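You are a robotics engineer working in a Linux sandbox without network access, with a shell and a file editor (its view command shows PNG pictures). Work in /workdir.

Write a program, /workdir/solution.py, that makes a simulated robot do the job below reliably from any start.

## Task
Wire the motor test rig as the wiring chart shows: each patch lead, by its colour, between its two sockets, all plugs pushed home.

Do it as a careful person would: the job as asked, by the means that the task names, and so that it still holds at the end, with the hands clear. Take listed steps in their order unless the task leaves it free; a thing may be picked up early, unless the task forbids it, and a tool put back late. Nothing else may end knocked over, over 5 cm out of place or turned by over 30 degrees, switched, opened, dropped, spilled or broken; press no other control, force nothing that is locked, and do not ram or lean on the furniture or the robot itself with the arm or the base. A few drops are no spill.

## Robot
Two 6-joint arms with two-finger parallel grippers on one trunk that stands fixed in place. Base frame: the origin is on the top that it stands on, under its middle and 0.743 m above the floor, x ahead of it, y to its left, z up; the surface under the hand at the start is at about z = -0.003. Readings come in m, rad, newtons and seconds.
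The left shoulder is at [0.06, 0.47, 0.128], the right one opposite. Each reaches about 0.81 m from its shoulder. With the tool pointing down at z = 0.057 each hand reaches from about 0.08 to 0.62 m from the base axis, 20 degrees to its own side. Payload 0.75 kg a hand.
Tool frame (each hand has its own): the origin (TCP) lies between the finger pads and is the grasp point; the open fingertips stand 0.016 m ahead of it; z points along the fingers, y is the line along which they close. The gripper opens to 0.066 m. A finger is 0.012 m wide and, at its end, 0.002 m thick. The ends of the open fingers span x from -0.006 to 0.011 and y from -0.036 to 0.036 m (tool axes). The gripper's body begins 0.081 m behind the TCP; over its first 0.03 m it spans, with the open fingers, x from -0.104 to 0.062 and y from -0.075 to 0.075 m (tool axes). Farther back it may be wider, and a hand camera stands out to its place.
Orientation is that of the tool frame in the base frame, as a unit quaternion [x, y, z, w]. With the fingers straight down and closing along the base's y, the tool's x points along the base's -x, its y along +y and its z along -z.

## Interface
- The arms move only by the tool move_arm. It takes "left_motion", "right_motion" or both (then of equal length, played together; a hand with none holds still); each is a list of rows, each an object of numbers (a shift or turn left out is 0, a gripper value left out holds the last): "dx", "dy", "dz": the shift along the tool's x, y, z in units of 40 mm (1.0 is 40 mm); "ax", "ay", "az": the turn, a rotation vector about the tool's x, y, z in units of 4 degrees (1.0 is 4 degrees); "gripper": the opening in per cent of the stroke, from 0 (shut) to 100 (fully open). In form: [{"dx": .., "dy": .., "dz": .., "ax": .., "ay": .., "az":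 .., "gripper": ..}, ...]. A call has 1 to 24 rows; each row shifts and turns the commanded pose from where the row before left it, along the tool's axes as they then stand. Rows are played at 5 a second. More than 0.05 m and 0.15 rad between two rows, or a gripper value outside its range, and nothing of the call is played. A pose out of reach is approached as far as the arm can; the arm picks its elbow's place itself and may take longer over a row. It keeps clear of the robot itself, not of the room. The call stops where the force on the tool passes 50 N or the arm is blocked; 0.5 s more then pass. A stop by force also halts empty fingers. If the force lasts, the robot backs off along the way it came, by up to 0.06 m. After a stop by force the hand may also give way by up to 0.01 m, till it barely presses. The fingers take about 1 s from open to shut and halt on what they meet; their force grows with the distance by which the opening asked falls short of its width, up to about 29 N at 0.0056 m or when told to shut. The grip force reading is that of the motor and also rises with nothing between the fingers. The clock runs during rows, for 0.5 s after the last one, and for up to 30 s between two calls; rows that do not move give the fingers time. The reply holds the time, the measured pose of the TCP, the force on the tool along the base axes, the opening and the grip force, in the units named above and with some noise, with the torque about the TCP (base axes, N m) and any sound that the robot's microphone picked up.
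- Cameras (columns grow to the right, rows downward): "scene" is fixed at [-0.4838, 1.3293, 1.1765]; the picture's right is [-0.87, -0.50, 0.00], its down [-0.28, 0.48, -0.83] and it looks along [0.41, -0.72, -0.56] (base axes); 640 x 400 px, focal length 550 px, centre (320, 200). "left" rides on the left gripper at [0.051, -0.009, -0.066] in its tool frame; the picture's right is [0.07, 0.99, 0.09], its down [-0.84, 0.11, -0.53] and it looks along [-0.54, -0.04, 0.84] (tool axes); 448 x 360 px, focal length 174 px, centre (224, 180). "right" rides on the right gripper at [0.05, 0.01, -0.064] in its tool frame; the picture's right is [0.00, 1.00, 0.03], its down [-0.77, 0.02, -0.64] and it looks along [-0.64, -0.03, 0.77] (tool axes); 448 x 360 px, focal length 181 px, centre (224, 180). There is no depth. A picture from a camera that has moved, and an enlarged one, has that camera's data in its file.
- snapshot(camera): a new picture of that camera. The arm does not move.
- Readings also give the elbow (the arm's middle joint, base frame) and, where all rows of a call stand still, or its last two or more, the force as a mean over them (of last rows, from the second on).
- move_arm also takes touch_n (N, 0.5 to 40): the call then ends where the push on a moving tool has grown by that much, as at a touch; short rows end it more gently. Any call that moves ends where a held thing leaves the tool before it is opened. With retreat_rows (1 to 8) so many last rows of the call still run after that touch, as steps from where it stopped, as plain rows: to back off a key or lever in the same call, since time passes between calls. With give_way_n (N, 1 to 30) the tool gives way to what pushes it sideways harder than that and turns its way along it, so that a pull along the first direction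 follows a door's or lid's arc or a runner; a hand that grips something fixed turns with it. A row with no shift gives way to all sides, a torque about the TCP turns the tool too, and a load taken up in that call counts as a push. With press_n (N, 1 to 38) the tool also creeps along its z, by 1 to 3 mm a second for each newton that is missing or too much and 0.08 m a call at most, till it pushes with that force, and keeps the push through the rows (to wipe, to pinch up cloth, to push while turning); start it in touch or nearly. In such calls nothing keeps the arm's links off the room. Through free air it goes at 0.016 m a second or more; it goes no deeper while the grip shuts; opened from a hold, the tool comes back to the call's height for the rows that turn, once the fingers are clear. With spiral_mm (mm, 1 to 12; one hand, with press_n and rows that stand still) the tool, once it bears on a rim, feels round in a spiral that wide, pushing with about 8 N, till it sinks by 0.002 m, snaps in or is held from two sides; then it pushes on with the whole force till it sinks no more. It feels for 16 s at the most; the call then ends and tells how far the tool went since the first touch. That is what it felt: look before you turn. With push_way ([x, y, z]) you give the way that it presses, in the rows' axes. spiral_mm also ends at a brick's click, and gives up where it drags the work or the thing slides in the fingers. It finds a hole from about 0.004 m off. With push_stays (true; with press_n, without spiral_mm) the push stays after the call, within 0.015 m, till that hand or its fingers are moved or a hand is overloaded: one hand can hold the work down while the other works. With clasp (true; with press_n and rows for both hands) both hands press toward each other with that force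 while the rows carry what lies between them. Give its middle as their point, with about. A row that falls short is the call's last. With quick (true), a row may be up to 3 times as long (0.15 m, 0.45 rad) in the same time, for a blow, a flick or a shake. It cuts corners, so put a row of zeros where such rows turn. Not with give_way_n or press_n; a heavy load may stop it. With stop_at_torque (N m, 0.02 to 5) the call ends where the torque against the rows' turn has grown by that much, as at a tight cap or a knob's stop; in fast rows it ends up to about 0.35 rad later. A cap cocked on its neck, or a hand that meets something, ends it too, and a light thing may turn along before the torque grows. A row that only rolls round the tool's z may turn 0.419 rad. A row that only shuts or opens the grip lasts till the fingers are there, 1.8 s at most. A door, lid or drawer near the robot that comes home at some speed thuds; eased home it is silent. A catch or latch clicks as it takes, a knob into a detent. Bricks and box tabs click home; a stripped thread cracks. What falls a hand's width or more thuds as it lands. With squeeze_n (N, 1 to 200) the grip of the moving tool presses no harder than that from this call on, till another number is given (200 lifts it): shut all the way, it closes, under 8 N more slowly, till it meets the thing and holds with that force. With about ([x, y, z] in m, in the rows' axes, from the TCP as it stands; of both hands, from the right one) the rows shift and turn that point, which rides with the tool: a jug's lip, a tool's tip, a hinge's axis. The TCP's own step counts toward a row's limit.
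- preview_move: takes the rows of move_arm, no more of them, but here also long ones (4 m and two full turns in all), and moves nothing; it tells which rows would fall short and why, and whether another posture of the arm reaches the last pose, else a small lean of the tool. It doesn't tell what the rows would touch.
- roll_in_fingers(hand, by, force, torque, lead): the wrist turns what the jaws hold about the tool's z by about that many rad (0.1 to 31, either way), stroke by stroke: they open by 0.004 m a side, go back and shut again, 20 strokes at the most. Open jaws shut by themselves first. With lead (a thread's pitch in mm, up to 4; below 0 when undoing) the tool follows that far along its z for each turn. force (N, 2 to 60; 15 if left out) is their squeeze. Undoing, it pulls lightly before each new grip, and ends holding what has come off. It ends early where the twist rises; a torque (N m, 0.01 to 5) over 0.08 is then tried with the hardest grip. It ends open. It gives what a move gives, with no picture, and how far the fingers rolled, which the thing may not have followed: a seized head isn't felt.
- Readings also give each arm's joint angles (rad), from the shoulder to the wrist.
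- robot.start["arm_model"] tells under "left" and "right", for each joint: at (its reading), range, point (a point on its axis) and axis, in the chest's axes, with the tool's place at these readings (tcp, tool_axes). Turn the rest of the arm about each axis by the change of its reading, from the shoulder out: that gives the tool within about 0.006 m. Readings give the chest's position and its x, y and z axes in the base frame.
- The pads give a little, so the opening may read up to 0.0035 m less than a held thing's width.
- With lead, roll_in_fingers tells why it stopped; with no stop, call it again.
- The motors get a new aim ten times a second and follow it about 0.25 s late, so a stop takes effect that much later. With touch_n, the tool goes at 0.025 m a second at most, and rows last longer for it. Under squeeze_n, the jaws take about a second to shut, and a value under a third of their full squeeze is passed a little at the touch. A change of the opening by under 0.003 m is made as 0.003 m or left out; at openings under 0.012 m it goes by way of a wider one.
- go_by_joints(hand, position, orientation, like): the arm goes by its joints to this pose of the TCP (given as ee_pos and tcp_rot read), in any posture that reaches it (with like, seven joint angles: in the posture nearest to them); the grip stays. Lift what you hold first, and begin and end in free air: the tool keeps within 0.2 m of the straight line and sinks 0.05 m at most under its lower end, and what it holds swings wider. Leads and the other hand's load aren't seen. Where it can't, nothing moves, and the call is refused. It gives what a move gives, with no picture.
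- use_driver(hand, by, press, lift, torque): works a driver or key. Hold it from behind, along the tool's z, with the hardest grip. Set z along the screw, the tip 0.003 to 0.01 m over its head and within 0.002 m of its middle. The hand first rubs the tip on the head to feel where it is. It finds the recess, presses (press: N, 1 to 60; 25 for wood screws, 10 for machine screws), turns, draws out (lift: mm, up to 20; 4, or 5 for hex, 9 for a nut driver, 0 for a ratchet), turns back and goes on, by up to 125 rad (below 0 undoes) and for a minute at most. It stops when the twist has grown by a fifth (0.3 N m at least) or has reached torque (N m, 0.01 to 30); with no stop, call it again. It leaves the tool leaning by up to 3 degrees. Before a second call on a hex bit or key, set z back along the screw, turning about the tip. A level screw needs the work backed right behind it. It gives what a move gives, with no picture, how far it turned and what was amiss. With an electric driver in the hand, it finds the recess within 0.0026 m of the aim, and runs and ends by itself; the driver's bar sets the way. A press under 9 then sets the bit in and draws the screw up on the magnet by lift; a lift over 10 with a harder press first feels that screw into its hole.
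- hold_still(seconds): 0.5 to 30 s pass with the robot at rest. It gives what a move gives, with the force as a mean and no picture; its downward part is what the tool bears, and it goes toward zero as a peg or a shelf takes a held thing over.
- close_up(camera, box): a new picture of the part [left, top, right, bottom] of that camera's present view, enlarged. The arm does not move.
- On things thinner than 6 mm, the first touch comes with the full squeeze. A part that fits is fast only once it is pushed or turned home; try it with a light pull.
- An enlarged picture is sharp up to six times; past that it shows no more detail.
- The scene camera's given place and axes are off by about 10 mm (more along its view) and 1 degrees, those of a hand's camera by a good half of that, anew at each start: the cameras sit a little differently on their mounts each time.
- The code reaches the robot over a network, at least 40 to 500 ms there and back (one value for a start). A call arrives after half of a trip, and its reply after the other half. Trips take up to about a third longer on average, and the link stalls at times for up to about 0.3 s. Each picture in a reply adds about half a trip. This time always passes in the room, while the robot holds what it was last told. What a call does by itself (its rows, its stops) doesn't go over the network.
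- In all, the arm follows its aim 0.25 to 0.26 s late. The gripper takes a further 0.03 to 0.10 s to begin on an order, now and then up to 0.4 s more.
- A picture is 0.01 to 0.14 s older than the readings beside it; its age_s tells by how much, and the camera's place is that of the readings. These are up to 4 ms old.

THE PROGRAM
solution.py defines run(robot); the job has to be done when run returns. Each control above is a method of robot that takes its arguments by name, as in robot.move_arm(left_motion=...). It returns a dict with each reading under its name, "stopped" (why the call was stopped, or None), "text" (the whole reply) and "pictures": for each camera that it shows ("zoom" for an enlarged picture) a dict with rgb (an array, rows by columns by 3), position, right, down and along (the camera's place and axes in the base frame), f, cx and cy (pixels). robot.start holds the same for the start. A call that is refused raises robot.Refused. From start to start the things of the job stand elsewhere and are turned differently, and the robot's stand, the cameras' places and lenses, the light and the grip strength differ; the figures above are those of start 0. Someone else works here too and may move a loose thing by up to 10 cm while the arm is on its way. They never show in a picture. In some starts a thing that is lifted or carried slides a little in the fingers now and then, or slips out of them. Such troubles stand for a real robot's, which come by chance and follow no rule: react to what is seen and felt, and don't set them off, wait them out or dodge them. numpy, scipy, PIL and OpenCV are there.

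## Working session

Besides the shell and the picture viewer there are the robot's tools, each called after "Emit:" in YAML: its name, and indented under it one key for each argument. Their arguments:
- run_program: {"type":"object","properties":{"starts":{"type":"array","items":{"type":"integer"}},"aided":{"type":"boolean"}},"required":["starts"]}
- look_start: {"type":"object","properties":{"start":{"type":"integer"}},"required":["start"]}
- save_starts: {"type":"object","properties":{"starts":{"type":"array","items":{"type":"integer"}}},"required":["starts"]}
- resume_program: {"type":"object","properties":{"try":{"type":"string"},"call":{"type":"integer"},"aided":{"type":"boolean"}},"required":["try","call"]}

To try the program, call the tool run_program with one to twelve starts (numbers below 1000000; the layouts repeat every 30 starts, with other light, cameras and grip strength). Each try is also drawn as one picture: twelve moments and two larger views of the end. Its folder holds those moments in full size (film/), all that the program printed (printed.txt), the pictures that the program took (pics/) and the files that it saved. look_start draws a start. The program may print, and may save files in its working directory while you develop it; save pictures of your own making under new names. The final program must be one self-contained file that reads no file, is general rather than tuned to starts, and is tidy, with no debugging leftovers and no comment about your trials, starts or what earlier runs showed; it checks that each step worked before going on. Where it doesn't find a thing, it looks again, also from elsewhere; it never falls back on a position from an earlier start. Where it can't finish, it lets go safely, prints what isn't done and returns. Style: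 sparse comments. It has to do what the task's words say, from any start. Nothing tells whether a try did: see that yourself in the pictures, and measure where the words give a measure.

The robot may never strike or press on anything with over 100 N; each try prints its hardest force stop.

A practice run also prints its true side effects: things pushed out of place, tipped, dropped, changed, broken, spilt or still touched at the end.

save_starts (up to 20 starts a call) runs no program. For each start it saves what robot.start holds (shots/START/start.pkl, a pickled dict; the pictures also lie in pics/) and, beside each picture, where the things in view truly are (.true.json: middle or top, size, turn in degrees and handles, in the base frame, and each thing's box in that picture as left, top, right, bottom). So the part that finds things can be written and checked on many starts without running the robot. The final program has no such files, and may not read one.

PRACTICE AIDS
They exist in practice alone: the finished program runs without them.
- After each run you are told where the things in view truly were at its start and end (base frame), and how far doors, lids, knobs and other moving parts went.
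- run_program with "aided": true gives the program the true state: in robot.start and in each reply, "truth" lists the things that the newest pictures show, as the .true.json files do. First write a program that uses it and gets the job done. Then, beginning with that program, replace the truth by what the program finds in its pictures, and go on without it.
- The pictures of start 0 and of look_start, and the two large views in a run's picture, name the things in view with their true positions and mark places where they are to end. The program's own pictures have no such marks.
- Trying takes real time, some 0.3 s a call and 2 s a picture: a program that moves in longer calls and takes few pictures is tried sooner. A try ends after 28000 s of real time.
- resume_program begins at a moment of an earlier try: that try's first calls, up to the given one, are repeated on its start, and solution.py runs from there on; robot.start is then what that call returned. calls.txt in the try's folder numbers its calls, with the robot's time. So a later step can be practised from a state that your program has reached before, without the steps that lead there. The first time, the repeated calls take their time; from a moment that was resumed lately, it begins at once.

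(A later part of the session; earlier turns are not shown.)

```bash
cd /workdir && cat src/f_job.py
```

```text
# Camera places round the rig from which an arm is calibrated: ahead, toward its own side, up, and the hand's roll.
STATIONS = ((-0.02, 0.06, 0.24, 0.8), (-0.14, 0.05, 0.19, 2.0), (-0.15, 0.16, 0.2, 0.9), (-0.07, 0.2, 0.15, 0.0),
            (0.02, 0.17, 0.22, -0.7), (-0.03, 0.14, 0.24, -2.0), (-0.12, 0.08, 0.17, -1.0), (-0.06, 0.09, 0.14, 0.2))
# How far over the panel the face of a plug that is home may seem to be.
PROUD = 0.0014


class Bench:
    """Finds out where things are."""

    def __init__(self, robot):
        self.arms = self.left, self.right = [Arm(robot, "left"), Arm(robot, "right")]
        self.left.pair = self.right.pair = self.arms
        self.rig = Rig()
        self.room = Room(self.arms, self.rig)
        self.rng = self.room.rng
        self.wiring, self.loose = [], []

    def nearest(self, X):
        return sorted(self.arms, key=lambda arm: norm(X - arm.shoulder))

    def socket(self, k):
        return self.rig.world(SOCKETS[k])

    def find_rig(self):
        rig, room = self.rig, self.room
        for arm in (self.right, self.left):
            for x, y in ((0.32, -0.06), (0.39, -0.06), (0.25, -0.06), (0.32, 0.08), (0.32, -0.2), (0.46, 0.0)):
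                guess = np.array([x, y, 0.04])
                view = room.view(arm, patch(guess, (0.11, 0.24, 0)))
                px = find_sockets(view, guess)
                if px is None:
                    continue
                R, p, _ = solve_pose(view, SOCKETS, px, np.eye(3), guess)
                view = room.view(arm, p + patch(0, (0.105, 0.145, 0)) @ R.T)
                px = find_sockets(view, p)
                if px is None:
                    continue
                R, p, _ = solve_pose(view, SOCKETS, px, np.eye(3), p)
                quarters = [arm.look(p + patch(mid, (0.05, 0.07, 0)) @ R.T) for mid in patch(0, (0.048, 0.068, 0))[::2]]
                rig.panel, rig.yaw = Panel([view] + quarters, R, p), heading(R[:, 0])
                rig.p = view.at_height(view.project(p), guess[2])
                rig.scale = norm(rig.p - view.p) / norm(p - view.p)
                return arm
            room.park(arm)
        raise Trouble("the rig wasn't found")

    def calibrate(self, first):
        rig, room, sightings = self.rig, self.room, []
        for _ in range(3):
            for arm in (first, room.other(first)):
                for ahead, aside, up, roll in STATIONS:
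                    shift = self.rng.normal(0, 0.04, (300, 3))
                    q = arm.joints(*arm.facing(rig.p + (ahead, aside * arm.out, up) + shift, rig.p, roll * arm.out))
                    cost = norm(shift) + barred(arm.leeway(q) - 0.05) + barred(room.clearance(arm, q, STROKE) - 0.015)
                    if np.isfinite(cost).any():
                        room.travel(arm, q, cost)
                        sightings += filter(None, [rig.sight(arm.look(), 0.06)])
                room.park(arm)
            if all(sum(s.view.arm is arm for s in sightings) >= 6 for arm in self.arms):
                if calibrate(self.arms, sightings, rig) < 0.001:
                    return
        raise Trouble("the arms couldn't be calibrated on the rig")

    def find_chart(self):
        rig, room = self.rig, self.room
        for arm in (self.right, self.left):
            for x, y in ((0.24, 0.06), (0.24, 0.14), (0.24, -0.03), (0.33, 0.06), (0.18, 0.06)):
                guess, axes = rig.world((x, y, 0.06)), rig.R @ CHART_LEAN
                view = room.view(arm, guess + patch(0, (0.1, 0.2, 0)) @ axes.T, axes[:, 2])
                found = read_chart(view, guess, axes)
                if found:
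                    self.wiring, px = found
                    R, p, _ = solve_pose(view, SOCKETS, px, axes, guess)
                    size = (rig.table - view.p[2]) / (p - 0.134 * R[:, 0] - view.p)[2]
                    room.chart = view.p + size * (p - view.p), R, size
                    return
            room.park(arm)
        raise Trouble("the chart couldn't be read")

    def prepare(self):
        for arm in self.arms:
            arm.renew_aim()
            self.room.park(arm)
        self.calibrate(self.find_rig())
        self.find_chart()
        self.take_stock()

    def plugs_in(self, view, colour, centre):
        """The plugs of one colour that a picture shows lying on the table or on the rig."""
        rig, found = self.rig, []
        for floor in (rig.table, rig.p[2]):
            guesses = barrels(view, colour, flat(centre) + UP * (floor + BARREL_R * rig.scale), rig.scale)
            gaps = [self.room.distance(np.linspace(guess.at(MIDDLE), view.p, 40)) for guess in guesses]
            guesses = [guess for guess, gap in zip(guesses, gaps) if gap.min() > 0 and gap[0] < 0.012 and coloured(view, guess) > 0.6]
            found += filter(None, [fit_lying(view, guess) for guess in guesses[:8]])
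        found.sort(key=lambda plug: -plug.score)
        return [a for k, a in enumerate(found) if all(norm(a.at(MIDDLE) - b.at(MIDDLE)) > 0.011 for b in found[:k])]

    def survey(self, spot, colours):
        arm, other = self.nearest(spot)
        self.room.park(other)
        view = self.room.view(arm, patch(spot, (0.105, 0.105, 0)))
        found = [plug for colour in colours for plug in self.plugs_in(view, colour, spot)]
        self.loose = found + [plug for plug in self.loose if plug.colour not in colours or (
            norm(plug.at(MIDDLE) - spot) > 0.07 and all(norm(plug.face - new.face) > 0.01 for new in found))]
        return found

    def expect(self, colour, spot):
        self.loose.insert(0, Plug(colour, spot + UP * (BARREL_R + MIDDLE), -UP, self.rig.scale))

    def search_spots(self):
        spots = np.array([[x, y, self.rig.table] for y in (-0.24, 0.19, 0.05, -0.1, -0.37, 0.3) for x in (0.44, 0.29, 0.14)])
        spots += flat(self.rng.normal(0, 0.012, 3))
        on_rig = box_distance(self.rig.local(spots), (0.09, 0.13, 1)) < 0
        return np.vstack([spots[~on_rig], flat(spots[on_rig]) + UP * self.rig.p])

    def take_stock(self):
        for spot in self.search_spots():
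            if any(sum(plug.colour == colour for plug in self.loose) < 2 for colour in COLOURS):
                self.survey(spot, COLOURS)

    def find(self, colour, anchor):
        """Loose plugs of a colour: where they were last seen, else anywhere that they can be."""
        hints, spots = [plug.at(MIDDLE) for plug in self.loose if plug.colour == colour], self.search_spots()
        if anchor is not None:
            spots = spots[norm(flat(spots - anchor)) < LEAD + 0.1]
        for spot in hints[:2] + sorted(spots, key=lambda spot: norm(spot - hints[0]) if hints else 0):
            found = self.survey(spot, [colour])
            if found:
                return found
        raise Trouble(f"no loose {colour} plug was found")

    def measure(self, arm, views, play=0.0007):
        """Finds how the plug sits in the fingers; `play` is how far it may seem to lie off their middle."""
        pivots = np.array([arm.R[:, 1], np.cross(arm.R[:, 1], arm.plug.way)])
        plug = fit_plug(views, arm.plug, *[(times((slide, play, slide), arm.R.T), times((pivot, 0.025), pivots))
                                           for slide, pivot in ((0.002, 0.1), (0.005, 0.35))])
        if plug.score < SEEN - 0.04:
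            raise Trouble(f"the plug isn't seen in the {arm.side} hand")
        arm.held = plug.seen_from(arm.p, arm.R)

    def register(self, view, k):
        """Shifts a picture's camera so that it shows socket k just where the rig is known to have it."""
        sighting = self.rig.sight(view, 0.012) or self.rig.sight(view.arm.look(), 0.012)
        if not sighting:
            return False
        shift = self.socket(k) - self.rig.shown(sighting, SOCKETS[k])
        if norm(shift) < 0.004:
            view.p = view.p + shift
        return norm(shift) < 0.004

    def watch(self, arm, k, turn=0.0):
        """Takes an arm's camera to where it sees socket k from the side."""
        X = self.socket(k)
        self.room.face(arm, patch(X + 0.02 * UP, 0.04), level(heading(arm.shoulder - X) + turn) + 0.7 * UP, 0.25)

    def socket_views(self, arms, k):
        views = [arm.look(patch(self.socket(k) + 0.02 * UP, (0.04, 0.04, 0.03))) for arm in arms]
        if not any([self.register(view, k) for view in views]):
            raise Trouble("the rig isn't seen where it was")
        return views

    def note_rig(self, sighting):
        """Takes the rig's place from a sighting, if that shows it to have moved; tells whether the sighting is credible."""
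        if not sighting:
            return False
        rig, axes = self.rig, sighting.view.R @ sighting.axes
        place = rig.shown(sighting, sighting.mid)
        if abs(place[2] - rig.p[2]) > 0.006 or axes[2, 2] < 0.995:
            return False
        if norm(flat(place - rig.world(sighting.mid))) > 0.0015 or abs(heading(axes[:, 0]) - rig.yaw) > 0.015:
            rig.yaw = heading(axes[:, 0])
            rig.p = rig.p + flat(place - rig.world(sighting.mid))
        return True

    def follow_rig(self, arm):
        for way in (UP, *UP + 0.6 * level(heading(arm.shoulder - self.rig.p) + np.array([0.8, -0.8]))):
            view = self.room.view(arm, patch(self.rig.p, (0.13, 0.18, 0)), way)
            for reach, turns in ((0.02, [0]), (0.11, np.linspace(-0.6, 0.6, 7))):
                sightings = [s for s in (self.rig.sight(view, reach, turn) for turn in turns) if s and s.count >= 12]
                if self.note_rig(max(sightings, key=lambda s: s.count, default=None)):
                    return
        raise Trouble("the rig isn't seen")

    def strays(self, views, plug, k):
        """Where both pictures show a cable between socket k and the plug over it, counted from the socket."""
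        rig, X, shown = self.rig, self.socket(k), []
        cells = np.moveaxis(np.mgrid[-13:14, -13:14, 1:1000 * (plug.face - X)[2] + 2], 0, -1) / 1000
        blank = cv2.erode(np.uint8(grey(rig.panel.rgb) > 0.7 * np.median(rig.panel.rgb)), np.ones((5, 5)))
        for view in views:
            px, zoom = view.project(X + cells), view.f / norm(plug.face - view.p)
            to_barrel, to_pin = [rod_distance(px, *view.project([plug.face, plug.at(t)])) / zoom for t in (-TAIL, PIN)]
            like = {colour: likeness(sample(view.rgb, px), colour) * (to_pin > 0.003) for colour in COLOURS}
            like[plug.colour] *= to_barrel > 0.009
            like["black"] *= 0.7 * sample(blank, rig.panel.sheet.cell(rig.local(view.at_height(px, X[2])))[..., ::-1])
            shown.append([like[colour] > 0.4 for colour in COLOURS if colour != "white"])
        return cells[np.all(shown, 0).any(0) & (norm(flat(cells)) < 0.013)]

    def upright(self, views, k):
        guess = Plug(self.wiring[k], self.socket(k) + 0.002 * UP, -UP, self.rig.scale)
        plug = fit_plug(views, guess, (np.diag([0.0002, 0.0002, 0.003]), np.eye(3)[:2] * 0.01), outline=OUTLINE[OUTLINE[:, 0] < 0])
        return plug if plug.score > SEEN else None

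    def is_home(self, plug):
        return plug is not None and plug.face[2] < self.rig.p[2] + PROUD

    def standing(self, k, trusted):
        """The plug in socket k as it is best seen from three sides, or None; one look may do for a trusted plug."""
        arm, other = self.nearest(self.socket(k))
        self.room.park(other)
        found = []
        for turn in (0.5, 0, 1.0):
            self.watch(arm, k, turn * arm.out)
            found += filter(None, [self.upright(self.socket_views([arm], k), k)])
            if trusted and len(found) == 1 and self.is_home(found[0]):
                break
        return max(found, key=lambda plug: plug.score, default=None)
```

```bash
cd /workdir && head -c 29000 src/g_job.py
```

```text
# One hand takes a plug across, near its face; the other takes it over from behind and plugs it in.
FRONT_GRIP, REAR_GRIP, NECK_GRIP, REAR_ANGLE = -0.004, -0.0135, -0.035, rad(18)
PLUGGING_REACH = 0.6
PUSH, FIRM_PUSH = np.array([[5, 10, 14, 17, 20, 23, 26, 28, 28], [10, 16, 22, 26, 29, 32, 34, 35, 35]])


class Job(Bench):
    def __init__(self, robot):
        super().__init__(robot)
        self.home = set()

    def plugger(self, k, giver=None):
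        """The arm that is to fill socket k; not `giver`, if that can be."""
        able = [arm for arm in self.arms if arm is not giver and norm(flat(self.socket(k) - arm.shoulder)) < PLUGGING_REACH]
        return min(able or self.arms, key=lambda arm: norm(self.socket(k) - arm.shoulder))

    def anchor(self, k):
        return self.socket(k) + UP * TAIL if k in self.room.filled else None

    def free_spot(self, k, picker, lifted=None):
        """A clear place on the table, near socket k and in the picker's reach."""
        spots = self.rng.uniform((0.05, -0.25, self.rig.table), (0.4, 0.25, self.rig.table), (2000, 3))
        cost = (norm(spots - self.socket(k)) + 0.3 * np.abs(spots[:, 1]) + 3 * np.maximum(norm(flat(spots - picker.shoulder)) - 0.51, 0)
                + 6 * np.maximum(0.08 - box_distance(flat(self.rig.local(spots)), (0.1, 0.14, 1)), 0) + 6 * np.maximum(0.13 - norm(spots), 0))
        for plug in self.loose:
            cost += 4 * (plug.colour != lifted) * np.maximum(0.07 - rod_distance(spots, plug.at(PIN), plug.at(-0.08)), 0)
        return spots[cost.argmin()]

    def plan_pick(self, arm, plug, along, slants):
        """Cost and kind of the best grasp at one place of a lying plug."""
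        n = 1500
        side, tilt, slant = self.rng.choice((-1, 1), n), self.rng.normal(0, 0.3, n), rad(self.rng.uniform(*slants, n))
        across = times(side, apply(rot(times(tilt, plug.way)), unit(np.cross(UP, plug.way))))
        opening = plug.width(along) + 0.005
        depth = 0.005 - opening / 2 * np.abs(tilt)
        p, R = plug.grasp(across, -side * slant, along, depth)
        q = arm.joints(p + 0.003 * UP, R)
        leeway = np.minimum(arm.leeway(q), arm.leeway(arm.joints(p + 0.05 * UP, R)))
        spare = self.room.clearance(arm, q, opening, alone=True)
        crowd = sum(rod_distance(plug.at(along), other.face, other.at(-BARREL)) < 0.018 for other in self.loose if other is not plug)
        cost = (2 * np.abs(tilt) + np.abs(slant - rad(100)) + 0.1 * np.abs(q[:, 5]) + 3 * np.maximum(0.2 - leeway, 0) - 0.15 * side
                + 0.6 * crowd + 500 * np.maximum(0.002 - spare, 0) + barred(np.min([leeway, depth, spare + 0.001], 0)))
        k = cost.argmin()
        return cost[k], (across[k], -side[k] * slant[k], along, depth[k])

    def take_hold(self, arm, plug, along):
        arm.grip(0, squeeze_n=200)
        widths = plug.width(along + np.array([-0.002, 0.004]))
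        if not widths.min() - 0.003 < arm.width < widths.max() + 0.0005:
            raise Trouble(f"the {arm.side} hand missed the plug")
        held = plug.seen_from(arm.p, arm.R)
        arm.held = Plug(plug.colour, held.face * (1, 0, 1), held.way * (1, 0, 1), plug.scale)

    def let_go(self, arm, rise=0.0):
        arm.held = arm.anchor = None
        arm.grip(0.024)
        if rise:
            arm.withdraw(rise * UP)
        arm.withdraw(-0.045 * arm.R[:, 2])

    def pick(self, arm, plug, grasp):
        opening = plug.width(grasp[2]) + 0.006
        p, R = plug.grasp(*grasp)
        self.room.park(self.room.other(arm))
        self.room.travel(arm, arm.joints(p - times(np.array([0.07, 0.05, 0.03]), R[:, 2]), R), np.arange(3), 0.03)
        arm.line(p - 0.03 * R[:, 2], R)
        view = arm.look(plug.surroundings(0.02))
        floor = plug.at(MIDDLE)[2] - 0.0005
        plug = fit_plug([view, plug.view], plug, *[(np.diag([0.0015, 0.0015, rise]), [0.04 * UP, tilt * np.cross(UP, plug.way)])
                                                   for rise, tilt in ((0.0007, 0.02), (0.003, 0.15))])
        if plug.score < SEEN or plug.at(MIDDLE)[2] < floor - 0.004:
            raise Trouble("the plug isn't where it was")
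        plug.face += UP * max(floor - plug.at(MIDDLE)[2], 0)
        p, R = plug.grasp(*grasp)
        arm.line(p - 0.014 * R[:, 2], R, opening=opening)
        arm.settle(p - 0.014 * R[:, 2], R, within=0.0012, height=0.002, tries=6)
        arm.line(p + 0.001 * UP, R, step=0.004)
        arm.settle(p, R, within=0.0012, tries=5)
        self.take_hold(arm, plug, grasp[2])
        arm.withdraw(0.05 * UP)

    def trail(self, arm, spot):
        """Lifts the lead till it hangs free, and lays its other plug down at `spot`."""
        rig, colour = self.rig, arm.held.colour
        length = (LEAD + TAIL + PIN) * rig.scale
        high = UP * (rig.p[2] + length + 0.07)
        self.room.carry(arm, flat(0.8 * arm.p + 0.2 * spot) + high)
        self.room.carry(arm, flat(spot) + high)
        self.loose = [plug for plug in self.loose if plug.colour != colour]
        self.expect(colour, spot)
        self.room.carry(arm, spot + UP * (length - 0.02))
        self.room.carry(arm, spot + UP * (length - 0.12) + 0.04 * unit(flat(rig.p - spot)))

    def lay_down(self, arm, spot):
        n = 3000
        turn, lean, roll = self.rng.uniform((-np.pi, 0, -np.pi), (np.pi, 0.7, np.pi), (n, 3)).T
        R = tool_axes(turn, lean) @ rot_z(roll)
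        plug, shift = arm.held.moved(0, R), flat(self.rng.normal(0, 0.02, (n, 3)))
        lowest = np.min([plug.at(PIN)[:, 2] - PIN_R, plug.at(-TAIL)[:, 2] - BARREL_R, plug.face[:, 2] - BARREL_R], 0)
        q = arm.joints(spot + shift - flat(plug.face) + times(0.004 - lowest, UP), R)
        cost = 10 * norm(shift) + np.abs(plug.way[:, 2]) + np.abs(R[:, 2, 1]) + 0.1 * norm(q - arm.q) + barred(arm.leeway(q))
        best = np.argsort(cost)[:400]
        self.room.travel(arm, q[best], cost[best] + barred(self.room.freedom(arm, q[best], 0.024).min(0)))
        self.expect(plug.colour, spot + flat(arm.plug.at(MIDDLE) - spot))
        self.let_go(arm)

    def plan_pass(self, giver, taker, near, far_end):
        """Postures of both arms in which the taker reaches the plug from behind, past its lead; with their cost."""
        room, n = self.room, 30000
        place = near + self.rng.uniform((-0.12, -0.14, -0.05), (0.12, 0.14, 0.08), (n, 3))
        turn, lean, roll = self.rng.uniform((-1.3, 0.2, -np.pi), (1.3, 1.4, np.pi), (n, 3)).T
        R = tool_axes(heading(place - giver.shoulder) + turn, lean) @ rot_z(roll)
        p = place - apply(R, giver.held.face)
        p2, R2 = giver.held.moved(p, R).grasp(self.rng.normal(size=(n, 3)), REAR_ANGLE, self.rear_grip(giver), 0)
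        k = np.flatnonzero((giver.leeway(inverse(giver.shoulder, p, R)) > 0.03) & (taker.leeway(inverse(taker.shoulder, p2, R2)) > 0.03))[:2500]
        plug, p2, R2 = giver.held.moved(p[k], R[k]), p2[k], R2[k]
        q, q2 = giver.joints(p[k], R[k]), taker.joints(p2, R2)
        gap = arm_gap(*[(centres[:, radii > 0.01], radii[radii > 0.01])
                        for centres, radii in (arm_balls(giver, q, 0.024), arm_balls(taker, q2, 0.026))])
        leeway = np.min([giver.leeway(q), taker.leeway(q2), taker.leeway(taker.joints(p2 - 0.06 * R2[..., 2], R2))], 0)
        spare = np.min([room.clearance(giver, q, 0.024, True), room.clearance(taker, q2, 0.026, True), room.distance(plug.at(PIN)) - 0.01], 0)
        slack = TETHER * plug.scale - norm(plug.at(-TAIL) - far_end)
        droop = (0.6 * unit(far_end - plug.at(-TAIL)) - UP)[:, None] @ R2 @ rot_y(REAR_ANGLE)
        sight = unit(p2 + apply(R2, taker.mount[0] - 0.03 * UP) - plug.at(MIDDLE))
        cost = (2 * norm(place[k] - near) + np.maximum(-dot(sight, R[k, :, 2]), 0.3)
                - 20 * np.minimum(gap, 0.015) - 2 * np.minimum(leeway, 0.2) - 10 * np.minimum(spare, 0.03)
                + np.abs(droop[:, 0, 1]) - 0.5 * np.minimum(np.abs(droop[:, 0, 0]), 0.6) - 8 * np.minimum(slack, 0.02)
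                + 0.05 * (np.abs(q) + np.abs(q2))[:, [3, 5]].sum(1) + barred(np.min([gap, leeway, spare], 0)))
        return q, R2[..., 1], cost + barred(slack if giver.anchor is not None else 0)

    def rear_grip(self, giver):
        """Where along the plug the taker's fingertips stay clear of the giver's."""
        edges = np.array([[-0.002, 0, 0.016], [0.0085, 0, 0.016], [-0.006, 0, 0.005], [0.011, 0, 0.005]])
        along = min(((edges - giver.held.face) @ giver.held.way).min() / giver.held.scale - 0.002, REAR_GRIP)
        if along < -0.021:
            raise Trouble("too little of the plug is free for the other hand")
        return along

    def meet(self, giver, taker, near, far_end):
        """Lines the taker's open fingers up behind the plug, and gives the pose in which they grasp it."""
        self.measure(giver, [giver.look(giver.plug.surroundings())])
        postures, across, cost = self.plan_pass(giver, taker, near, far_end)
        across = across[self.room.travel(giver, postures, cost)]
        view = giver.look(giver.plug.surroundings())
        self.measure(giver, [view])
        p, R = giver.plug.grasp(across, REAR_ANGLE, REAR_GRIP, 0)
        self.room.travel(taker, taker.joints(p - 0.06 * R[:, 2], R), opening=0.034)
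        for _ in range(3):
            behind = p - 0.03 * R[:, 2]
            taker.line(behind, R, step=0.012)
            self.measure(giver, [taker.look(giver.plug.surroundings(0.016)), view], 0.002)
            p, R = giver.plug.grasp(across, REAR_ANGLE, self.rear_grip(giver), 0)
            if self.room.clearance(taker, taker.joints(p - 0.01 * R[:, 2], R), 0.026) < -0.015:
                raise Trouble("the hands are in each other's way")
            if norm(p - 0.03 * R[:, 2] - behind) < 0.009:
                return p, R
        raise Trouble("the plug to be taken over isn't seen clearly")

    def hand_over(self, giver, taker, near, far_end):
        for last in (False, False, True):
            try:
                p, R = self.meet(giver, taker, near, far_end)
                taker.line(p - 0.003 * R[:, 2], R, step=0.008, opening=0.026)
                taker.settle(p, R, tries=8)
                self.take_hold(taker, giver.plug, REAR_GRIP)
                break
            except Trouble:
                if last or giver.width < 0.008:
                    raise
                self.let_go(taker)
                self.room.park(taker)
        taker.anchor = giver.anchor
        self.let_go(giver)
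        self.measure(taker, [arm.look(taker.plug.surroundings()) for arm in (taker, giver)])

    def come_over(self, arm, held, face, opening=None):
        """Takes the hand to above where `held` would stand upright with its face at `face`, and gives that pose."""
        R = rot_z(np.linspace(-np.pi, np.pi, 72)) @ swing(held.way, -UP)
        p = face - apply(R, held.face)
        q = arm.joints(p, R)
        cost = (0.15 * np.abs(q[:, 5]) - np.minimum(arm.leeway(q), 0.4) + barred(arm.leeway(arm.joints(p + 0.04 * UP, R)) + 0.1)
                - 100 * np.minimum(self.room.clearance(arm, q, 0.022, alone=True), 0.001))
        lifts = np.array([[0.08], [0.06], [0.04]])
        above = np.vstack([arm.joints(p + lift * UP, R) for lift in lifts])
        cost = (cost - 5 * lifts).ravel() + barred(self.room.freedom(arm, above, 0.022).min(0))
        k = self.room.travel(arm, above, cost, opening) % len(p)
        return p[k], R[k]

    def dip(self, arm, X):
        """Lowers the pin gently, and tells whether it sank below X."""
        arm.line(arm.p + UP * (X[2] - 0.005 - arm.plug.at(PIN)[2]), step=0.002)
        return arm.plug.at(PIN)[2] < X[2] - 0.002

    def sweep(self, arm, p, R, way):
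        """Draws the plug from over a cable, then shoves that along `way` with the pin, which at p is on the socket."""
        for sense in (-way, way):
            steps = times(np.arange(0, 0.03, 0.002), level(heading(sense) + np.linspace(-0.8, 0.8, 5))[:, None])
            spare = self.room.freedom(arm, arm.joints(p + steps.reshape(-1, 3) + 0.006 * UP, R), arm.width).min(0)
            steps = steps[np.minimum.accumulate(spare.reshape(5, -1), 1) > min(spare[0], 0.004) - 0.001]
            lift = 0.001 if sense is way else 0.003
            arm.settle(p + lift * UP, R, arm.held.at(PIN), 0.002, 0.0007, 4)
            arm.line(p + lift * UP + steps[(steps @ sense).argmax()], R, step=0.004)
            arm.line(p + 0.003 * UP, R, step=0.006)

    def enter(self, arm, k, wary):
        """Sets the pin of the held plug into the mouth of socket k, with no cable left under the plug."""
        X, pin, sweeps = self.socket(k), PIN * self.rig.scale, 0
        p, R = self.come_over(arm, arm.held, X)
        arm.line(p + UP * (pin + 0.008), R, step=0.012)
        self.watch(self.room.other(arm), k)
        for look in range(12):
            views = self.socket_views([arm, self.room.other(arm)], k)
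            self.measure(arm, views)
            if abs(np.arctan2(arm.held.way[0], arm.held.way[2]) - REAR_ANGLE) > rad(20):
                raise Trouble("the plug has turned in the fingers")
            R, tip = swing(R @ arm.held.way, -UP) @ R, arm.held.at(PIN)
            p, strays = X - R @ tip, flat(self.strays(views, arm.plug, k))
            if sweeps < 4 and (norm(strays) < 0.008).sum() > 12:
                way = np.cross(UP, np.linalg.eigh(np.cov(strays.T))[1][:, 2])
                self.sweep(arm, p, R, way * np.copysign(1, way @ strays.mean(0)))
                sweeps += 1
                continue
            if wary and look == 0:
                for way in level(self.rng.uniform(0, 2) + np.array([0, 2.1, 4.2])):
                    self.sweep(arm, p, R, way)
            p = p + 0.0003 * max(look - sweeps - 2, 0) * level(2.4 * look)
            arm.settle(p + 0.0025 * UP, R, tip, 0.0007 if look else 0.0015, 0.0015)
            if look:
                if self.dip(arm, X):
                    return R
                arm.line(p + 0.005 * UP, R, step=0.004)
        raise Trouble("the pin didn't find its socket")

    def rock(self, arm, R, k, forces):
        """Works the held plug into socket k, or out of it, by growing forces; tells whether it snapped."""
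        X, tip = self.socket(k), arm.held.at(PIN)
        mouth, out = flat(arm.plug.at(PIN)), unit(flat(X - arm.shoulder))
        t = np.arange(1, 9) * np.pi / 4
        for j, force in enumerate(forces):
            rocked = rot((0.012 + 0.002 * j) * (times(np.sin(t), out) + times(np.sin(2 * t), np.cross(UP, out)))) @ R
            q = arm.joints(mouth + UP * arm.plug.at(PIN) - rocked @ tip + times(0.0015 * np.sin(3 * t), out), rocked)
            arm.play(arm.ahead(q, np.sign(force) * np.eye(6)[1]) - force * arm.levers(tip)[2] / STIFFNESS)
            snapped, height = "snap" in arm.reply["text"], arm.plug.face[2] - X[2]
            if (snapped or height < -0.003) if force > 0 else height > 0.008:
                break
        arm.play([arm.ahead(arm.joints(mouth + UP * arm.plug.at(PIN) - R @ tip, R), 0)])
        return snapped or "snap" in arm.reply["text"]

    def push_home(self, arm, R, k, forces):
        self.room.filled.add(k)
        snapped = self.rock(arm, R, k, forces)
        self.let_go(arm, 0.02)
        if snapped and self.is_home(self.upright(self.socket_views([arm, self.room.other(arm)], k), k)):
            self.home.add(k)

    def plug_in(self, k, mate):
        """One attempt at bringing a plug into socket k; `mate` is the socket of the lead's other end."""
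        room, colour = self.room, self.wiring[k]
        anchor = self.anchor(mate)
        plugs = self.find(colour, anchor)
        for anyhow, alongs, slants in ((False, [FRONT_GRIP], (80, 125)), (True, (-0.022, -0.006, 0.01), (45, 135))):
            options = [(*self.plan_pick(arm, plug, along, slants), arm, plug) for plug in plugs for along in alongs
                       for arm in self.arms if anyhow or self.plugger(k, arm) is not arm]
            cost, grasp, giver, plug = min(options, key=lambda option: option[0] - 2 * option[3].score + self.rng.uniform(0, 0.3))
            if np.isfinite(cost):
                break
        else:
            raise Trouble("the plug lies where it can't be grasped")
        self.pick(giver, plug, grasp)
        giver.anchor, far_end = anchor, anchor
        if anchor is None:
            far_end = self.free_spot(k, room.other(self.plugger(k if anyhow else mate)), colour)
            self.trail(giver, far_end)
        if anyhow:
            return self.lay_down(giver, self.free_spot(k if anchor is None else mate, room.other(self.plugger(k))))
        taker = room.other(giver)
        near = (self.socket(k) + far_end) * (0.5, 0.25, 0) + UP * (self.rig.p[2] + 0.11)
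        self.hand_over(giver, taker, near, far_end)
        room.park(giver)
        R = self.enter(taker, k, False)
        if anchor is not None:
            self.loose = [plug for plug in self.loose if plug.colour != colour]
        self.push_home(taker, R, k, PUSH)

    def inspect(self, k):
        plug = self.standing(k, k in self.home)
        self.home.discard(k)
        if plug is None:
            self.room.filled.discard(k)
        elif self.is_home(plug):
            self.home.add(k)
        return plug

    def regrip(self, k, height, along):
        """Takes hold of the plug that stands in socket k with its face at that height."""
        arm, plug = self.plugger(k), Plug(self.wiring[k], flat(self.socket(k)) + UP * height, -UP, self.rig.scale)
        self.room.park(self.room.other(arm))
        held = plug.seen_from(*plug.grasp((0, 1, 0), REAR_ANGLE, along, 0))
        p, R = self.come_over(arm, held, plug.face, 0.024)
        arm.line(p + 0.003 * UP, R, step=0.01)
        arm.settle(p, R)
        self.take_hold(arm, plug, along)
        return arm, R

    def reseat(self, k, height):
        """Takes a plug that stands proud by its neck, and pushes on its shoulder."""
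        arm, R = self.regrip(k, height, NECK_GRIP)
        self.watch(self.room.other(arm), k)
        self.push_home(arm, R, k, FIRM_PUSH)

    def replug(self, k, mate, height):
        """Pulls a plug out and puts it in anew; the lead's other end, if loose, is laid down in a clear place."""
        arm, R = self.regrip(k, height, REAR_GRIP)
        self.home.discard(k)
        self.rock(arm, R, k, -PUSH)
        arm.withdraw(0.03 * UP)
        if arm.width < 0.008:
            raise Trouble("the plug didn't come out")
        self.room.filled.discard(k)
        self.measure(arm, [arm.look(arm.plug.surroundings())])
        arm.anchor = self.anchor(mate)
        if arm.anchor is None:
            self.trail(arm, self.free_spot(k, self.room.other(self.plugger(mate)), self.wiring[k]))
        self.push_home(arm, self.enter(arm, k, height > self.rig.p[2]), k, PUSH)

    def put_away(self, arm, k, mate):
        if arm.held and arm.width < 0.0015:
            self.expect(arm.held.colour, flat(arm.p) + UP * self.rig.table)
        elif arm.held and all(norm(flat(arm.plug.face - self.socket(j))) > 0.008 for j in self.room.filled):
            arm.withdraw(0.03 * UP)
            return self.lay_down(arm, self.free_spot(mate if mate in self.room.filled else k, self.room.other(self.plugger(k))))
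        if arm.width < 0.04:
            self.let_go(arm)

    def clear_hands(self, k=None, mate=None):
        for arm in sorted(self.arms, key=lambda arm: arm.held is not None):
            with suppress(Trouble):
                self.put_away(arm, k, mate)
            with suppress(Trouble):
                if arm.held:
                    self.let_go(arm)
                self.room.park(arm)

    def order(self):
        """Pairs of sockets; leads that pass over other sockets come last, and a socket near the front comes first."""
        leads = [[k for k in range(12) if self.wiring[k] == colour] for colour in COLOURS]
        leads.sort(key=lambda lead: np.exp(-rod_distance(SOCKETS, *SOCKETS[lead]) / 0.015).sum())
        leads = [sorted(lead, key=lambda k: norm(self.socket(k))) for lead in leads]
        return [pair for a, b in leads for pair in ((a, b), (b, a))]

    def connect(self, k, mate):
        mended = failed = 0
        for _ in range(8):
            try:
                plug = self.inspect(k) if k in self.room.filled - self.home else None
                if k in self.home:
                    return
                if plug:
                    mended += 1
                    self.reseat(k, plug.face[2]) if mended % 2 else self.replug(k, mate, plug.face[2])
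                elif failed >= 2 and mate in self.home:
                    failed = 0
                    self.replug(mate, k, self.rig.p[2])
                else:
                    failed += 1
                    self.plug_in(k, mate)
            except Trouble as trouble:
                print(f"{self.wiring[k]} lead: {trouble}")
                self.clear_hands(k, mate)
                with suppress(Trouble):
                    self.follow_rig()

    def wire(self):
        for _ in range(3):
            for k, mate in self.order():
                self.connect(k, mate)
            self.clear_hands()
            for k in sorted(self.home, key=lambda k: SOCKETS[k, 1]):
                with suppress(Trouble):
                    self.inspect(k)
            if len(self.home) == len(SOCKETS):
                return
```

```bash
cd /workdir && cat src/b_panel.py; cat exp/common.py exp/hooks.py exp/f2.py build.sh sum.sh log.sh
```

```text
# Panel frame: x toward its back, y to its left, z up. Sockets: back row, then front row, from the left.
SOCKETS = np.array([[x - 0.025, y + dy, 0.0] for x in (0.0475, -0.0475)
                    for y in (0.09, 0.0, -0.09) for dy in (0.022, -0.022)])


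def grey(rgb):
    return cv2.cvtColor(rgb, cv2.COLOR_RGB2GRAY).astype(np.float32)


def peaks(score, least, apart):
    top = (score == ndimage.maximum_filter(score, apart)) & (score > least)
    top[[0, -1]] = top[:, [0, -1]] = False
    return np.array([sharpen(score, y, x) for y, x in np.argwhere(top)]).reshape(-1, 2)


def sharpen(score, y, x):
    def vertex(a, b, c):
        return 0.5 * (a - c) / min(a - 2 * b + c, -1e-9)
    return np.array([y + vertex(*score[y - 1:y + 2, x]), x + vertex(*score[y, x - 1:x + 2])])


class Sheet:
    """A raster on a plane; rows run along its x, columns along its y."""

    def __init__(self, origin, axes, half, step):
        self.origin, self.axes, self.step = np.asarray(origin, float), np.asarray(axes, float), step
        self.mid = np.round(np.array(half) / step)
        self.points = self.world(np.moveaxis(np.indices((2 * self.mid + 1).astype(int)), 0, -1))

    def world(self, cell):
        return self.origin + (np.asarray(cell) - self.mid) * self.step @ self.axes[:, :2].T

    def cell(self, X):
        return (np.asarray(X) - self.origin) @ np.linalg.pinv(self.axes[:, :2]).T / self.step + self.mid

    def image(self, view):
        px = view.project(self.points).astype(np.float32)
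        return cv2.remap(view.rgb, px, None, cv2.INTER_LINEAR, borderMode=cv2.BORDER_REPLICATE), ((px > 0) & (px < view.size - 1)).all(-1)


def socket_grids(dots, least):
    """The sockets' pattern, laid so that at least `least` of them meet `dots` (in mm); the best ways first."""
    found, model, grids = dots @ (1, 1j), 1000 * SOCKETS @ (1, 1j, 0), []
    for i, j in ((0, 11), (5, 6), (1, 10)):
        stretch = (found[:, None] - found) / (model[i] - model[j])
        for a, b in np.argwhere(np.abs(stretch - 1.1) < 0.55):
            gaps = np.abs(found[b] + stretch[a, b] * (model[:, None] - model[j]) - found)
            near = gaps.min(1) < 13
            if near.sum() >= least:
                H, met = cv2.findHomography(SOCKETS[near, :2], dots[gaps.argmin(1)[near]], cv2.RANSAC, 2.5)
                if met.sum() >= least:
                    grids.append((-int(met.sum()), cv2.perspectiveTransform(SOCKETS[None, :, :2], H)[0]))
    return [grid for _, grid in sorted(grids, key=lambda g: g[0])]


def dark_discs(shade, least):
    disc = np.clip(np.hypot(*np.mgrid[-10:11, -10:11]) - 6.2, 0, 1).astype(np.float32)
    score = cv2.matchTemplate(shade, disc, cv2.TM_CCOEFF_NORMED)
    score[cv2.matchTemplate(shade, disc - disc.mean(), cv2.TM_CCORR) < 30 * disc.size * disc.var()] = 0
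    return peaks(score, least, 15) + 10


def find_sockets(view, centre):
    sheet = Sheet(centre, np.eye(3), (0.24, 0.32), 0.001)
    grids = socket_grids(dark_discs(grey(sheet.image(view)[0]), 0.68), 12)
    return view.project(sheet.world(grids[0])) if grids else None


def read_chart(view, centre, axes):
    """The colour of the chart's dot at each socket, and the pixels of these dots; None if it isn't legible."""
    sheet = Sheet(centre, axes, (0.22, 0.32), 0.001)
    rgb = sheet.image(view)[0].astype(np.float32)
    rgb *= 220 / (ndimage.grey_closing(cv2.blur(rgb, (3, 3)), (31, 31, 1)) + 1)
    for grid in socket_grids(dark_discs(rgb.min(-1), 0.5), 10):
        dots = sample(cv2.blur(rgb, (5, 5)), grid[:, ::-1])
        marks = np.array([likeness(dots, colour) for colour in COLOURS])
        if (np.bincount(marks.argmax(0)) == 2).all() and marks.max(0).min() > 0.4:
            return [COLOURS[k] for k in marks.argmax(0)], view.project(sheet.world(grid))
    return None


def solve_pose(view, model, px, R, p, stiff=0.0):
    """Pose of `model` that projects it onto px, starting from R, p."""
    def miss(x):
        return np.r_[(view.project(model @ (rot(x[:3]) @ R).T + p + x[3:]) - px).ravel(), stiff * x[:3]]
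    fit = least_squares(miss, np.zeros(6), loss="soft_l1", f_scale=0.5, x_scale=[1, 1, 1, 0.1, 0.1, 0.1])
    return rot(fit.x[:3]) @ R, p + fit.x[3:], np.hypot(*fit.fun[:-3].reshape(-1, 2).T)


def print_spots():
    spots = [(x + dx, y + dy, 0) for x in (0.0475, -0.0475) for y in (0.09, 0, -0.09)
             for dx, dy in [(0.038, k) for k in (-0.024, -0.012, 0, 0.012, 0.024)]
             + [(k, j) for k in (-0.025, -0.039) for j in (-0.022, 0.022)]]
    corners = [(x, y, 0) for x in (0.088, 0, -0.088) for y in (0.045, -0.045)] + [(0, 0.128, 0), (0, -0.128, 0)]
    return np.array(spots + corners)


class Panel:
    """The rig's top as it was first seen, to be recognised in later pictures."""

    def __init__(self, views, R, p):
        self.sheet = Sheet(np.zeros(3), np.eye(3), (0.115, 0.155), 0.0005)
        seen = Sheet(p, R, (0.115, 0.155), 0.0005)
        self.rgb = seen.image(views[0])[0]
        for view in views[1:]:
            rgb, inside = seen.image(view)
            gain = self.rgb[inside].mean(0) / rgb[inside].mean(0)
            self.rgb[inside] = np.clip(rgb[inside] * gain, 0, 255)
        self.spots = print_spots()

    def matches(self, view, R, p, step, half, reach):
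        sheet = Sheet(p, R, (0.115 + reach, 0.155 + reach), step)
        rgb, inside = sheet.image(view)
        shade = cv2.GaussianBlur(grey(rgb), (0, 0), 0.8)
        model = Sheet(np.zeros(3), np.eye(3), (0.115 + reach, 0.155 + reach), step)
        blur = np.hypot(0.8 * step, 0.4 * norm(view.p - p) / view.f) / self.sheet.step
        known = cv2.remap(cv2.GaussianBlur(grey(self.rgb), (0, 0), blur),
                          self.sheet.cell(model.points)[..., ::-1].astype(np.float32), None, cv2.INTER_LINEAR)
        h, w = int(half / step), int(reach / step)
        found = []
        for spot in self.spots:
            y, x = np.round(model.cell(spot)).astype(int)
            score = cv2.matchTemplate(shade[y - h - w:y + h + w + 1, x - h - w:x + h + w + 1],
                                      known[y - h:y + h + 1, x - h:x + h + 1], cv2.TM_CCOEFF_NORMED)
            j, i = np.unravel_index(score.argmax(), score.shape)
            y1, x1 = y + j - w, x + i - w
            if score[j, i] > (0.6 if reach > 0.005 else 0.8) and 0 < j < 2 * w and 0 < i < 2 * w \
                    and inside[y1 - h:y1 + h, x1 - h:x1 + h].mean() > 0.9:
                found.append(np.r_[model.world([y, x]), sheet.world(sharpen(score, j, i) + [y - w, x - w])])
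        found = np.reshape(found, (-1, 6))
        return found[:, :3], found[:, 3:]

    def locate(self, view, R, p, reach=0.04):
        """Panel points and the pixels that show them, and the pose that they give; None if it isn't seen."""
        model, seen = self.matches(view, R, p, 0.001, 0.012, reach)
        if len(model) < 4:
            return None
        flat = ((seen - p) @ R)[:, :2]
        agree = cv2.estimateAffinePartial2D(model[:, :2] * 1000, flat * 1000, ransacReprojThreshold=4)[1].ravel() > 0
        if agree.sum() < 4:
            return None
        R, p, _ = solve_pose(view, model[agree], view.project(seen[agree]), R, p, stiff=10)
        for reach in (0.005, 0.002):
            model, seen = self.matches(view, R, p, 0.0005, 0.007, reach)
            if len(model) < 6:
                return None
            px = view.project(seen)
            R, p, miss = solve_pose(view, model, px, R, p, stiff=2)
        good = miss < max(0.7, view.f / 400)
        return (model[good], px[good], R, p) if good.sum() >= 6 else None
import pickle, time, traceback, functools
np.set_printoptions(precision=3, suppress=True, linewidth=200)
class Spy:
    def __init__(self, robot): self.r = robot; self.start = robot.start; self.Refused = robot.Refused; self.n = 0; self.last = robot.start
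    def __getattr__(self, name):
        def f(**kw):
            self.n += 1; self.last = r = getattr(self.r, name)(**kw)
            extra = [l for l in r['text'].split('\n') if l and not l.startswith(('left', 'right', 'chest', 'time'))]
            if name in ('move_arm', 'go_by_joints') and (r['stopped'] or any('heard' in l for l in extra)): log('   !', r['stopped'], [l for l in extra if 'heard' in l])
            if 'time_s' in r: self.t = r['time_s']
            return r
        return f
SPY = [None]
def log(*a): print('[%d %.0fs]' % (SPY[0].n, SPY[0].__dict__.get('t', 0)), *a)
def run(robot):
    SPY[0] = Spy(robot)
    try: main(SPY[0])
    except Exception: log(traceback.format_exc())
    finally: print('\n' * 2500)
NPIC = [0]
def draw(view, plugs, name=None):
    im = view.rgb[..., ::-1].copy()
    for plug in plugs:
        sight = unit(plug.face - view.p); side = unit(np.cross(plug.way, sight)); rim = np.cross(plug.way, side); rim *= np.sign(rim @ np.cross(sight, side))
        X = plug.face + plug.scale * OUTLINE[:, :3] @ np.stack([plug.way, side, rim])
        for x, h in zip(view.project(X), hidden(view, X + 0.0005 * np.sign(OUTLINE[:, 1:2]) * side)):
            if np.abs(x).max() < 5000: cv2.circle(im, tuple(int(k) for k in np.round(x * 4)), 4, (255, 255, 0) if h else (255, 0, 255), -1, shift=2)
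    if name: NPIC[0] += 1; cv2.imwrite('d%04d_%d_%s.jpg' % (SPY[0].n, NPIC[0] % 10, name), im, [1, 88])
    return im
def D(p): return {k: v for k, v in p.__dict__.items() if k != 'view'}
def show(h): return 'face %s beta %.1f wy %.3f score %.2f' % ((h.face * 1000).round(1), np.degrees(np.arctan2(h.way[0], h.way[2])), h.way[1], h.score)
def world(p): return '%s %s %s %.2f' % (p.colour, p.at(-.0115), p.way.round(2), p.score)
def after(owner, name, hook):
    f = getattr(owner, name) if owner else globals()[name]
    def g(*a, **kw):
        r = f(*a, **kw); hook(r, *a, **kw); return r
    setattr(owner, name, g) if owner else globals().__setitem__(name, g)
def before(owner, name, hook):
    f = getattr(owner, name)
    def g(*a, **kw):
        hook(*a, **kw); return f(*a, **kw)
    setattr(owner, name, g)
def scene(tag):
    r = SPY[0].close_up(camera='scene', box=[170, 90, 450, 265])['pictures']['zoom']; cv2.imwrite('d%04d_%s.jpg' % (SPY[0].n, tag), np.asarray(r['rgb'], np.uint8)[..., ::-1])
def dump(views, tag, **more):
    pickle.dump(dict(views=[{k: getattr(v, k) for k in ('R', 'p', 'f', 'c', 'size', 'hands')} | dict(jpg=cv2.imencode('.jpg', v.rgb, [1, 96])[1]) for v in views], **more), open('v%04d_%s.pkl' % (SPY[0].n, tag), 'wb'))
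def save_state(job):
    rig = job.rig
    st = dict(e=[a.errors for a in job.arms], rig=(rig.p, rig.yaw, rig.scale), panel=cv2.imencode('.jpg', rig.panel.rgb, [1, 85])[1], room=dict(filled=job.room.filled, chart=job.room.chart),
              job={k: v for k, v in job.__dict__.items() if k in ('wiring', 'home')}, loose=[D(p) for p in job.loose], n=SPY[0].n)
    pickle.dump(st, open('state%04d.pkl' % SPY[0].n, 'wb'))
def restore(robot):
    robot.start = START; robot.n = STATE['n']; job = Job(robot); r = robot.hold_still(seconds=0.5); rig = job.rig
    for a, e in zip(job.arms, STATE['e']): a.errors = e; a.read(r); a.renew_aim()
    rig.p, rig.yaw, rig.scale = STATE['rig']; job.room.__dict__.update(STATE['room']); job.__dict__.update(STATE['job']); job.loose = [Plug(*[d[k] for k in ('colour', 'face', 'way', 'scale', 'score')]) for d in STATE['loose']]
    rig.panel = Panel.__new__(Panel); rig.panel.sheet = Sheet(np.zeros(3), np.eye(3), (0.115, 0.155), 0.0005); rig.panel.rgb = cv2.imdecode(STATE['panel'], 1); rig.panel.spots = print_spots()
    return job
def begin(robot):
    if 'STATE' in globals(): return restore(robot)
    job = Job(robot); job.prepare(); log('prepared', job.rig.p, job.rig.yaw, job.rig.scale); return job
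import sys
def _fit(r, views, guess, *a, **kw):
    who = sys._getframe(2).f_code.co_name
    if who == 'measure': arm = sys._getframe(2).f_locals['arm']; who = sys._getframe(3).f_code.co_name; log('  held', who, arm.side, show(r.seen_from(arm.p, arm.R)))
    elif who == 'pick': log('  fit', who, world(r), 'moved', (1000 * (r.face - guess.face)).round(1))
    dump(views, who, guess=D(guess), fit=D(r), ranges=a, kw=kw)
after(None, 'fit_plug', _fit)
def _reg(f):
    def g(self, view, k):
        p = view.p; r = f(self, view, k); (view.p is p or norm(view.p - p) > 0.001) and log('  reg', view.arm.side, 'FAIL' if view.p is p else (1000 * (view.p - p)).round(1)); return r
    return g
Bench.register = _reg(Bench.register)
LAST = [None]
after(Arm, 'look', lambda r, *a: LAST.__setitem__(0, r))
after(Bench, 'survey', lambda r, self, spot, colours: (log(' survey', spot, [world(p) for p in r]), draw(LAST[0], r, 'survey'), dump([LAST[0]], 'survey', spot=spot)))
before(Job, 'plug_in', lambda self, k, mate: (log('PLUG_IN', k, self.wiring[k]), save_state(self)))
before(Job, 'pick', lambda self, arm, plug, g: log(' pick', arm.side, world(plug), 'tilt %.0f beta %.0f along %.4f' % (np.degrees(np.arcsin(g[0][2])), np.degrees(g[1]), g[2])))
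after(Arm, 'grip', lambda r, arm, opening, **kw: opening == 0 and log('  shut', arm.side, arm.width, arm.squeeze))
after(Job, 'trail', lambda r, self, arm, spot: log(' trailed', spot))
after(Job, 'lay_down', lambda r, self, arm, spot: log(' laid', spot))
after(Job, 'plan_pass', lambda r, self, A, *a: log(' pass options', np.isfinite(r[2]).sum(), 'cost %.2f' % r[2].min(initial=9), len(r[2]) and world(A.held.moved(*A.pose(r[0][r[2].argmin()])))))
after(Job, 'rock', lambda r, self, arm, R, k, forces: log(' pushed', r, (1000 * (arm.plug.face - self.socket(k))).round(1)))
after(Arm, 'settle', lambda r, arm, p, R, *a, **kw: r or log('  unsettled', (1000 * (arm.p - p)).round(1)))
def _dip(f):
    def g(self, arm, X):
        A = rot_z(heading(X - arm.shoulder)); a = 1000 * (arm.plug.at(PIN) - X) @ A; r = f(self, arm, X); log('  dip', a.round(1), (1000 * (arm.plug.at(PIN) - X) @ A).round(1), r); return r
    return g
Job.dip = _dip(Job.dip)
before(Job, 'reseat', lambda self, k, h: (log('RESEAT', k), save_state(self)))
before(Job, 'replug', lambda self, k, m, h: (log('REPLUG', k), save_state(self)))
before(Job, 'sweep', lambda self, arm, p, R, way: log(' SWEEP', way))
after(Bench, 'strays', lambda r, *a: len(r) > 8 and log('  strays', len(r), (norm(flat(r)) < 0.008).sum(), (1000 * r.mean(0)).round()))
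after(Bench, 'upright', lambda r, self, views, k: log('  upright', k, len(views), r and 'h %.1f' % (1000 * (r.face[2] - self.rig.p[2])), r and round(r.score, 2)))
NT = [0]
def _trouble(self, *a):
    NT[0] += 1; log('TROUBLE', str(a[0])[:130], [f.name for f in traceback.extract_stack()[:-1] if f.name != 'g'][-4:]); scene('trouble')
    if NT[0] > 14 or SPY[0].t > 3000: raise SystemError('too many troubles')
Trouble.__init__ = _trouble
def main(robot):
    job = begin(robot); log(job.order()); job.wire(); job.clear_hands(); log('HOME', len(job.home), job.home); save_state(job); scene('end')
    draw(job.room.view(job.right, patch(job.rig.p, (0.12, 0.17, 0))), [], 'final'); job.clear_hands()
# build.sh exp [run call]
cd /workdir; cat src/*.py exp/common.py exp/hooks.py exp/$1.py > solution.py; [ -n "$2" ] && python3 mkres.py runs/$2 $3 >> solution.py; python3 -c "exec(open('/workdir/solution.py').read())"
for d in /workdir/runs/$1*; do echo "== $d"; grep -E 'PLUG_IN|RESEAT|REPLUG|SWEEP|TROUBLE|HOME|Error|pushed False|prepared' $d/printed.txt | cut -c1-150 | awk '/PLUG_IN/{printf "%s:%s%s ", substr($1,2), $5, $4; next}{print}'; done
grep . /workdir/runs/$1/printed.txt | awk -v a=$2 -v b=$3 '/^\[/{n=substr($1,2)+0} n>=a&&n<=b' | tr -s ' ' | cut -c1-${W:-170}
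```

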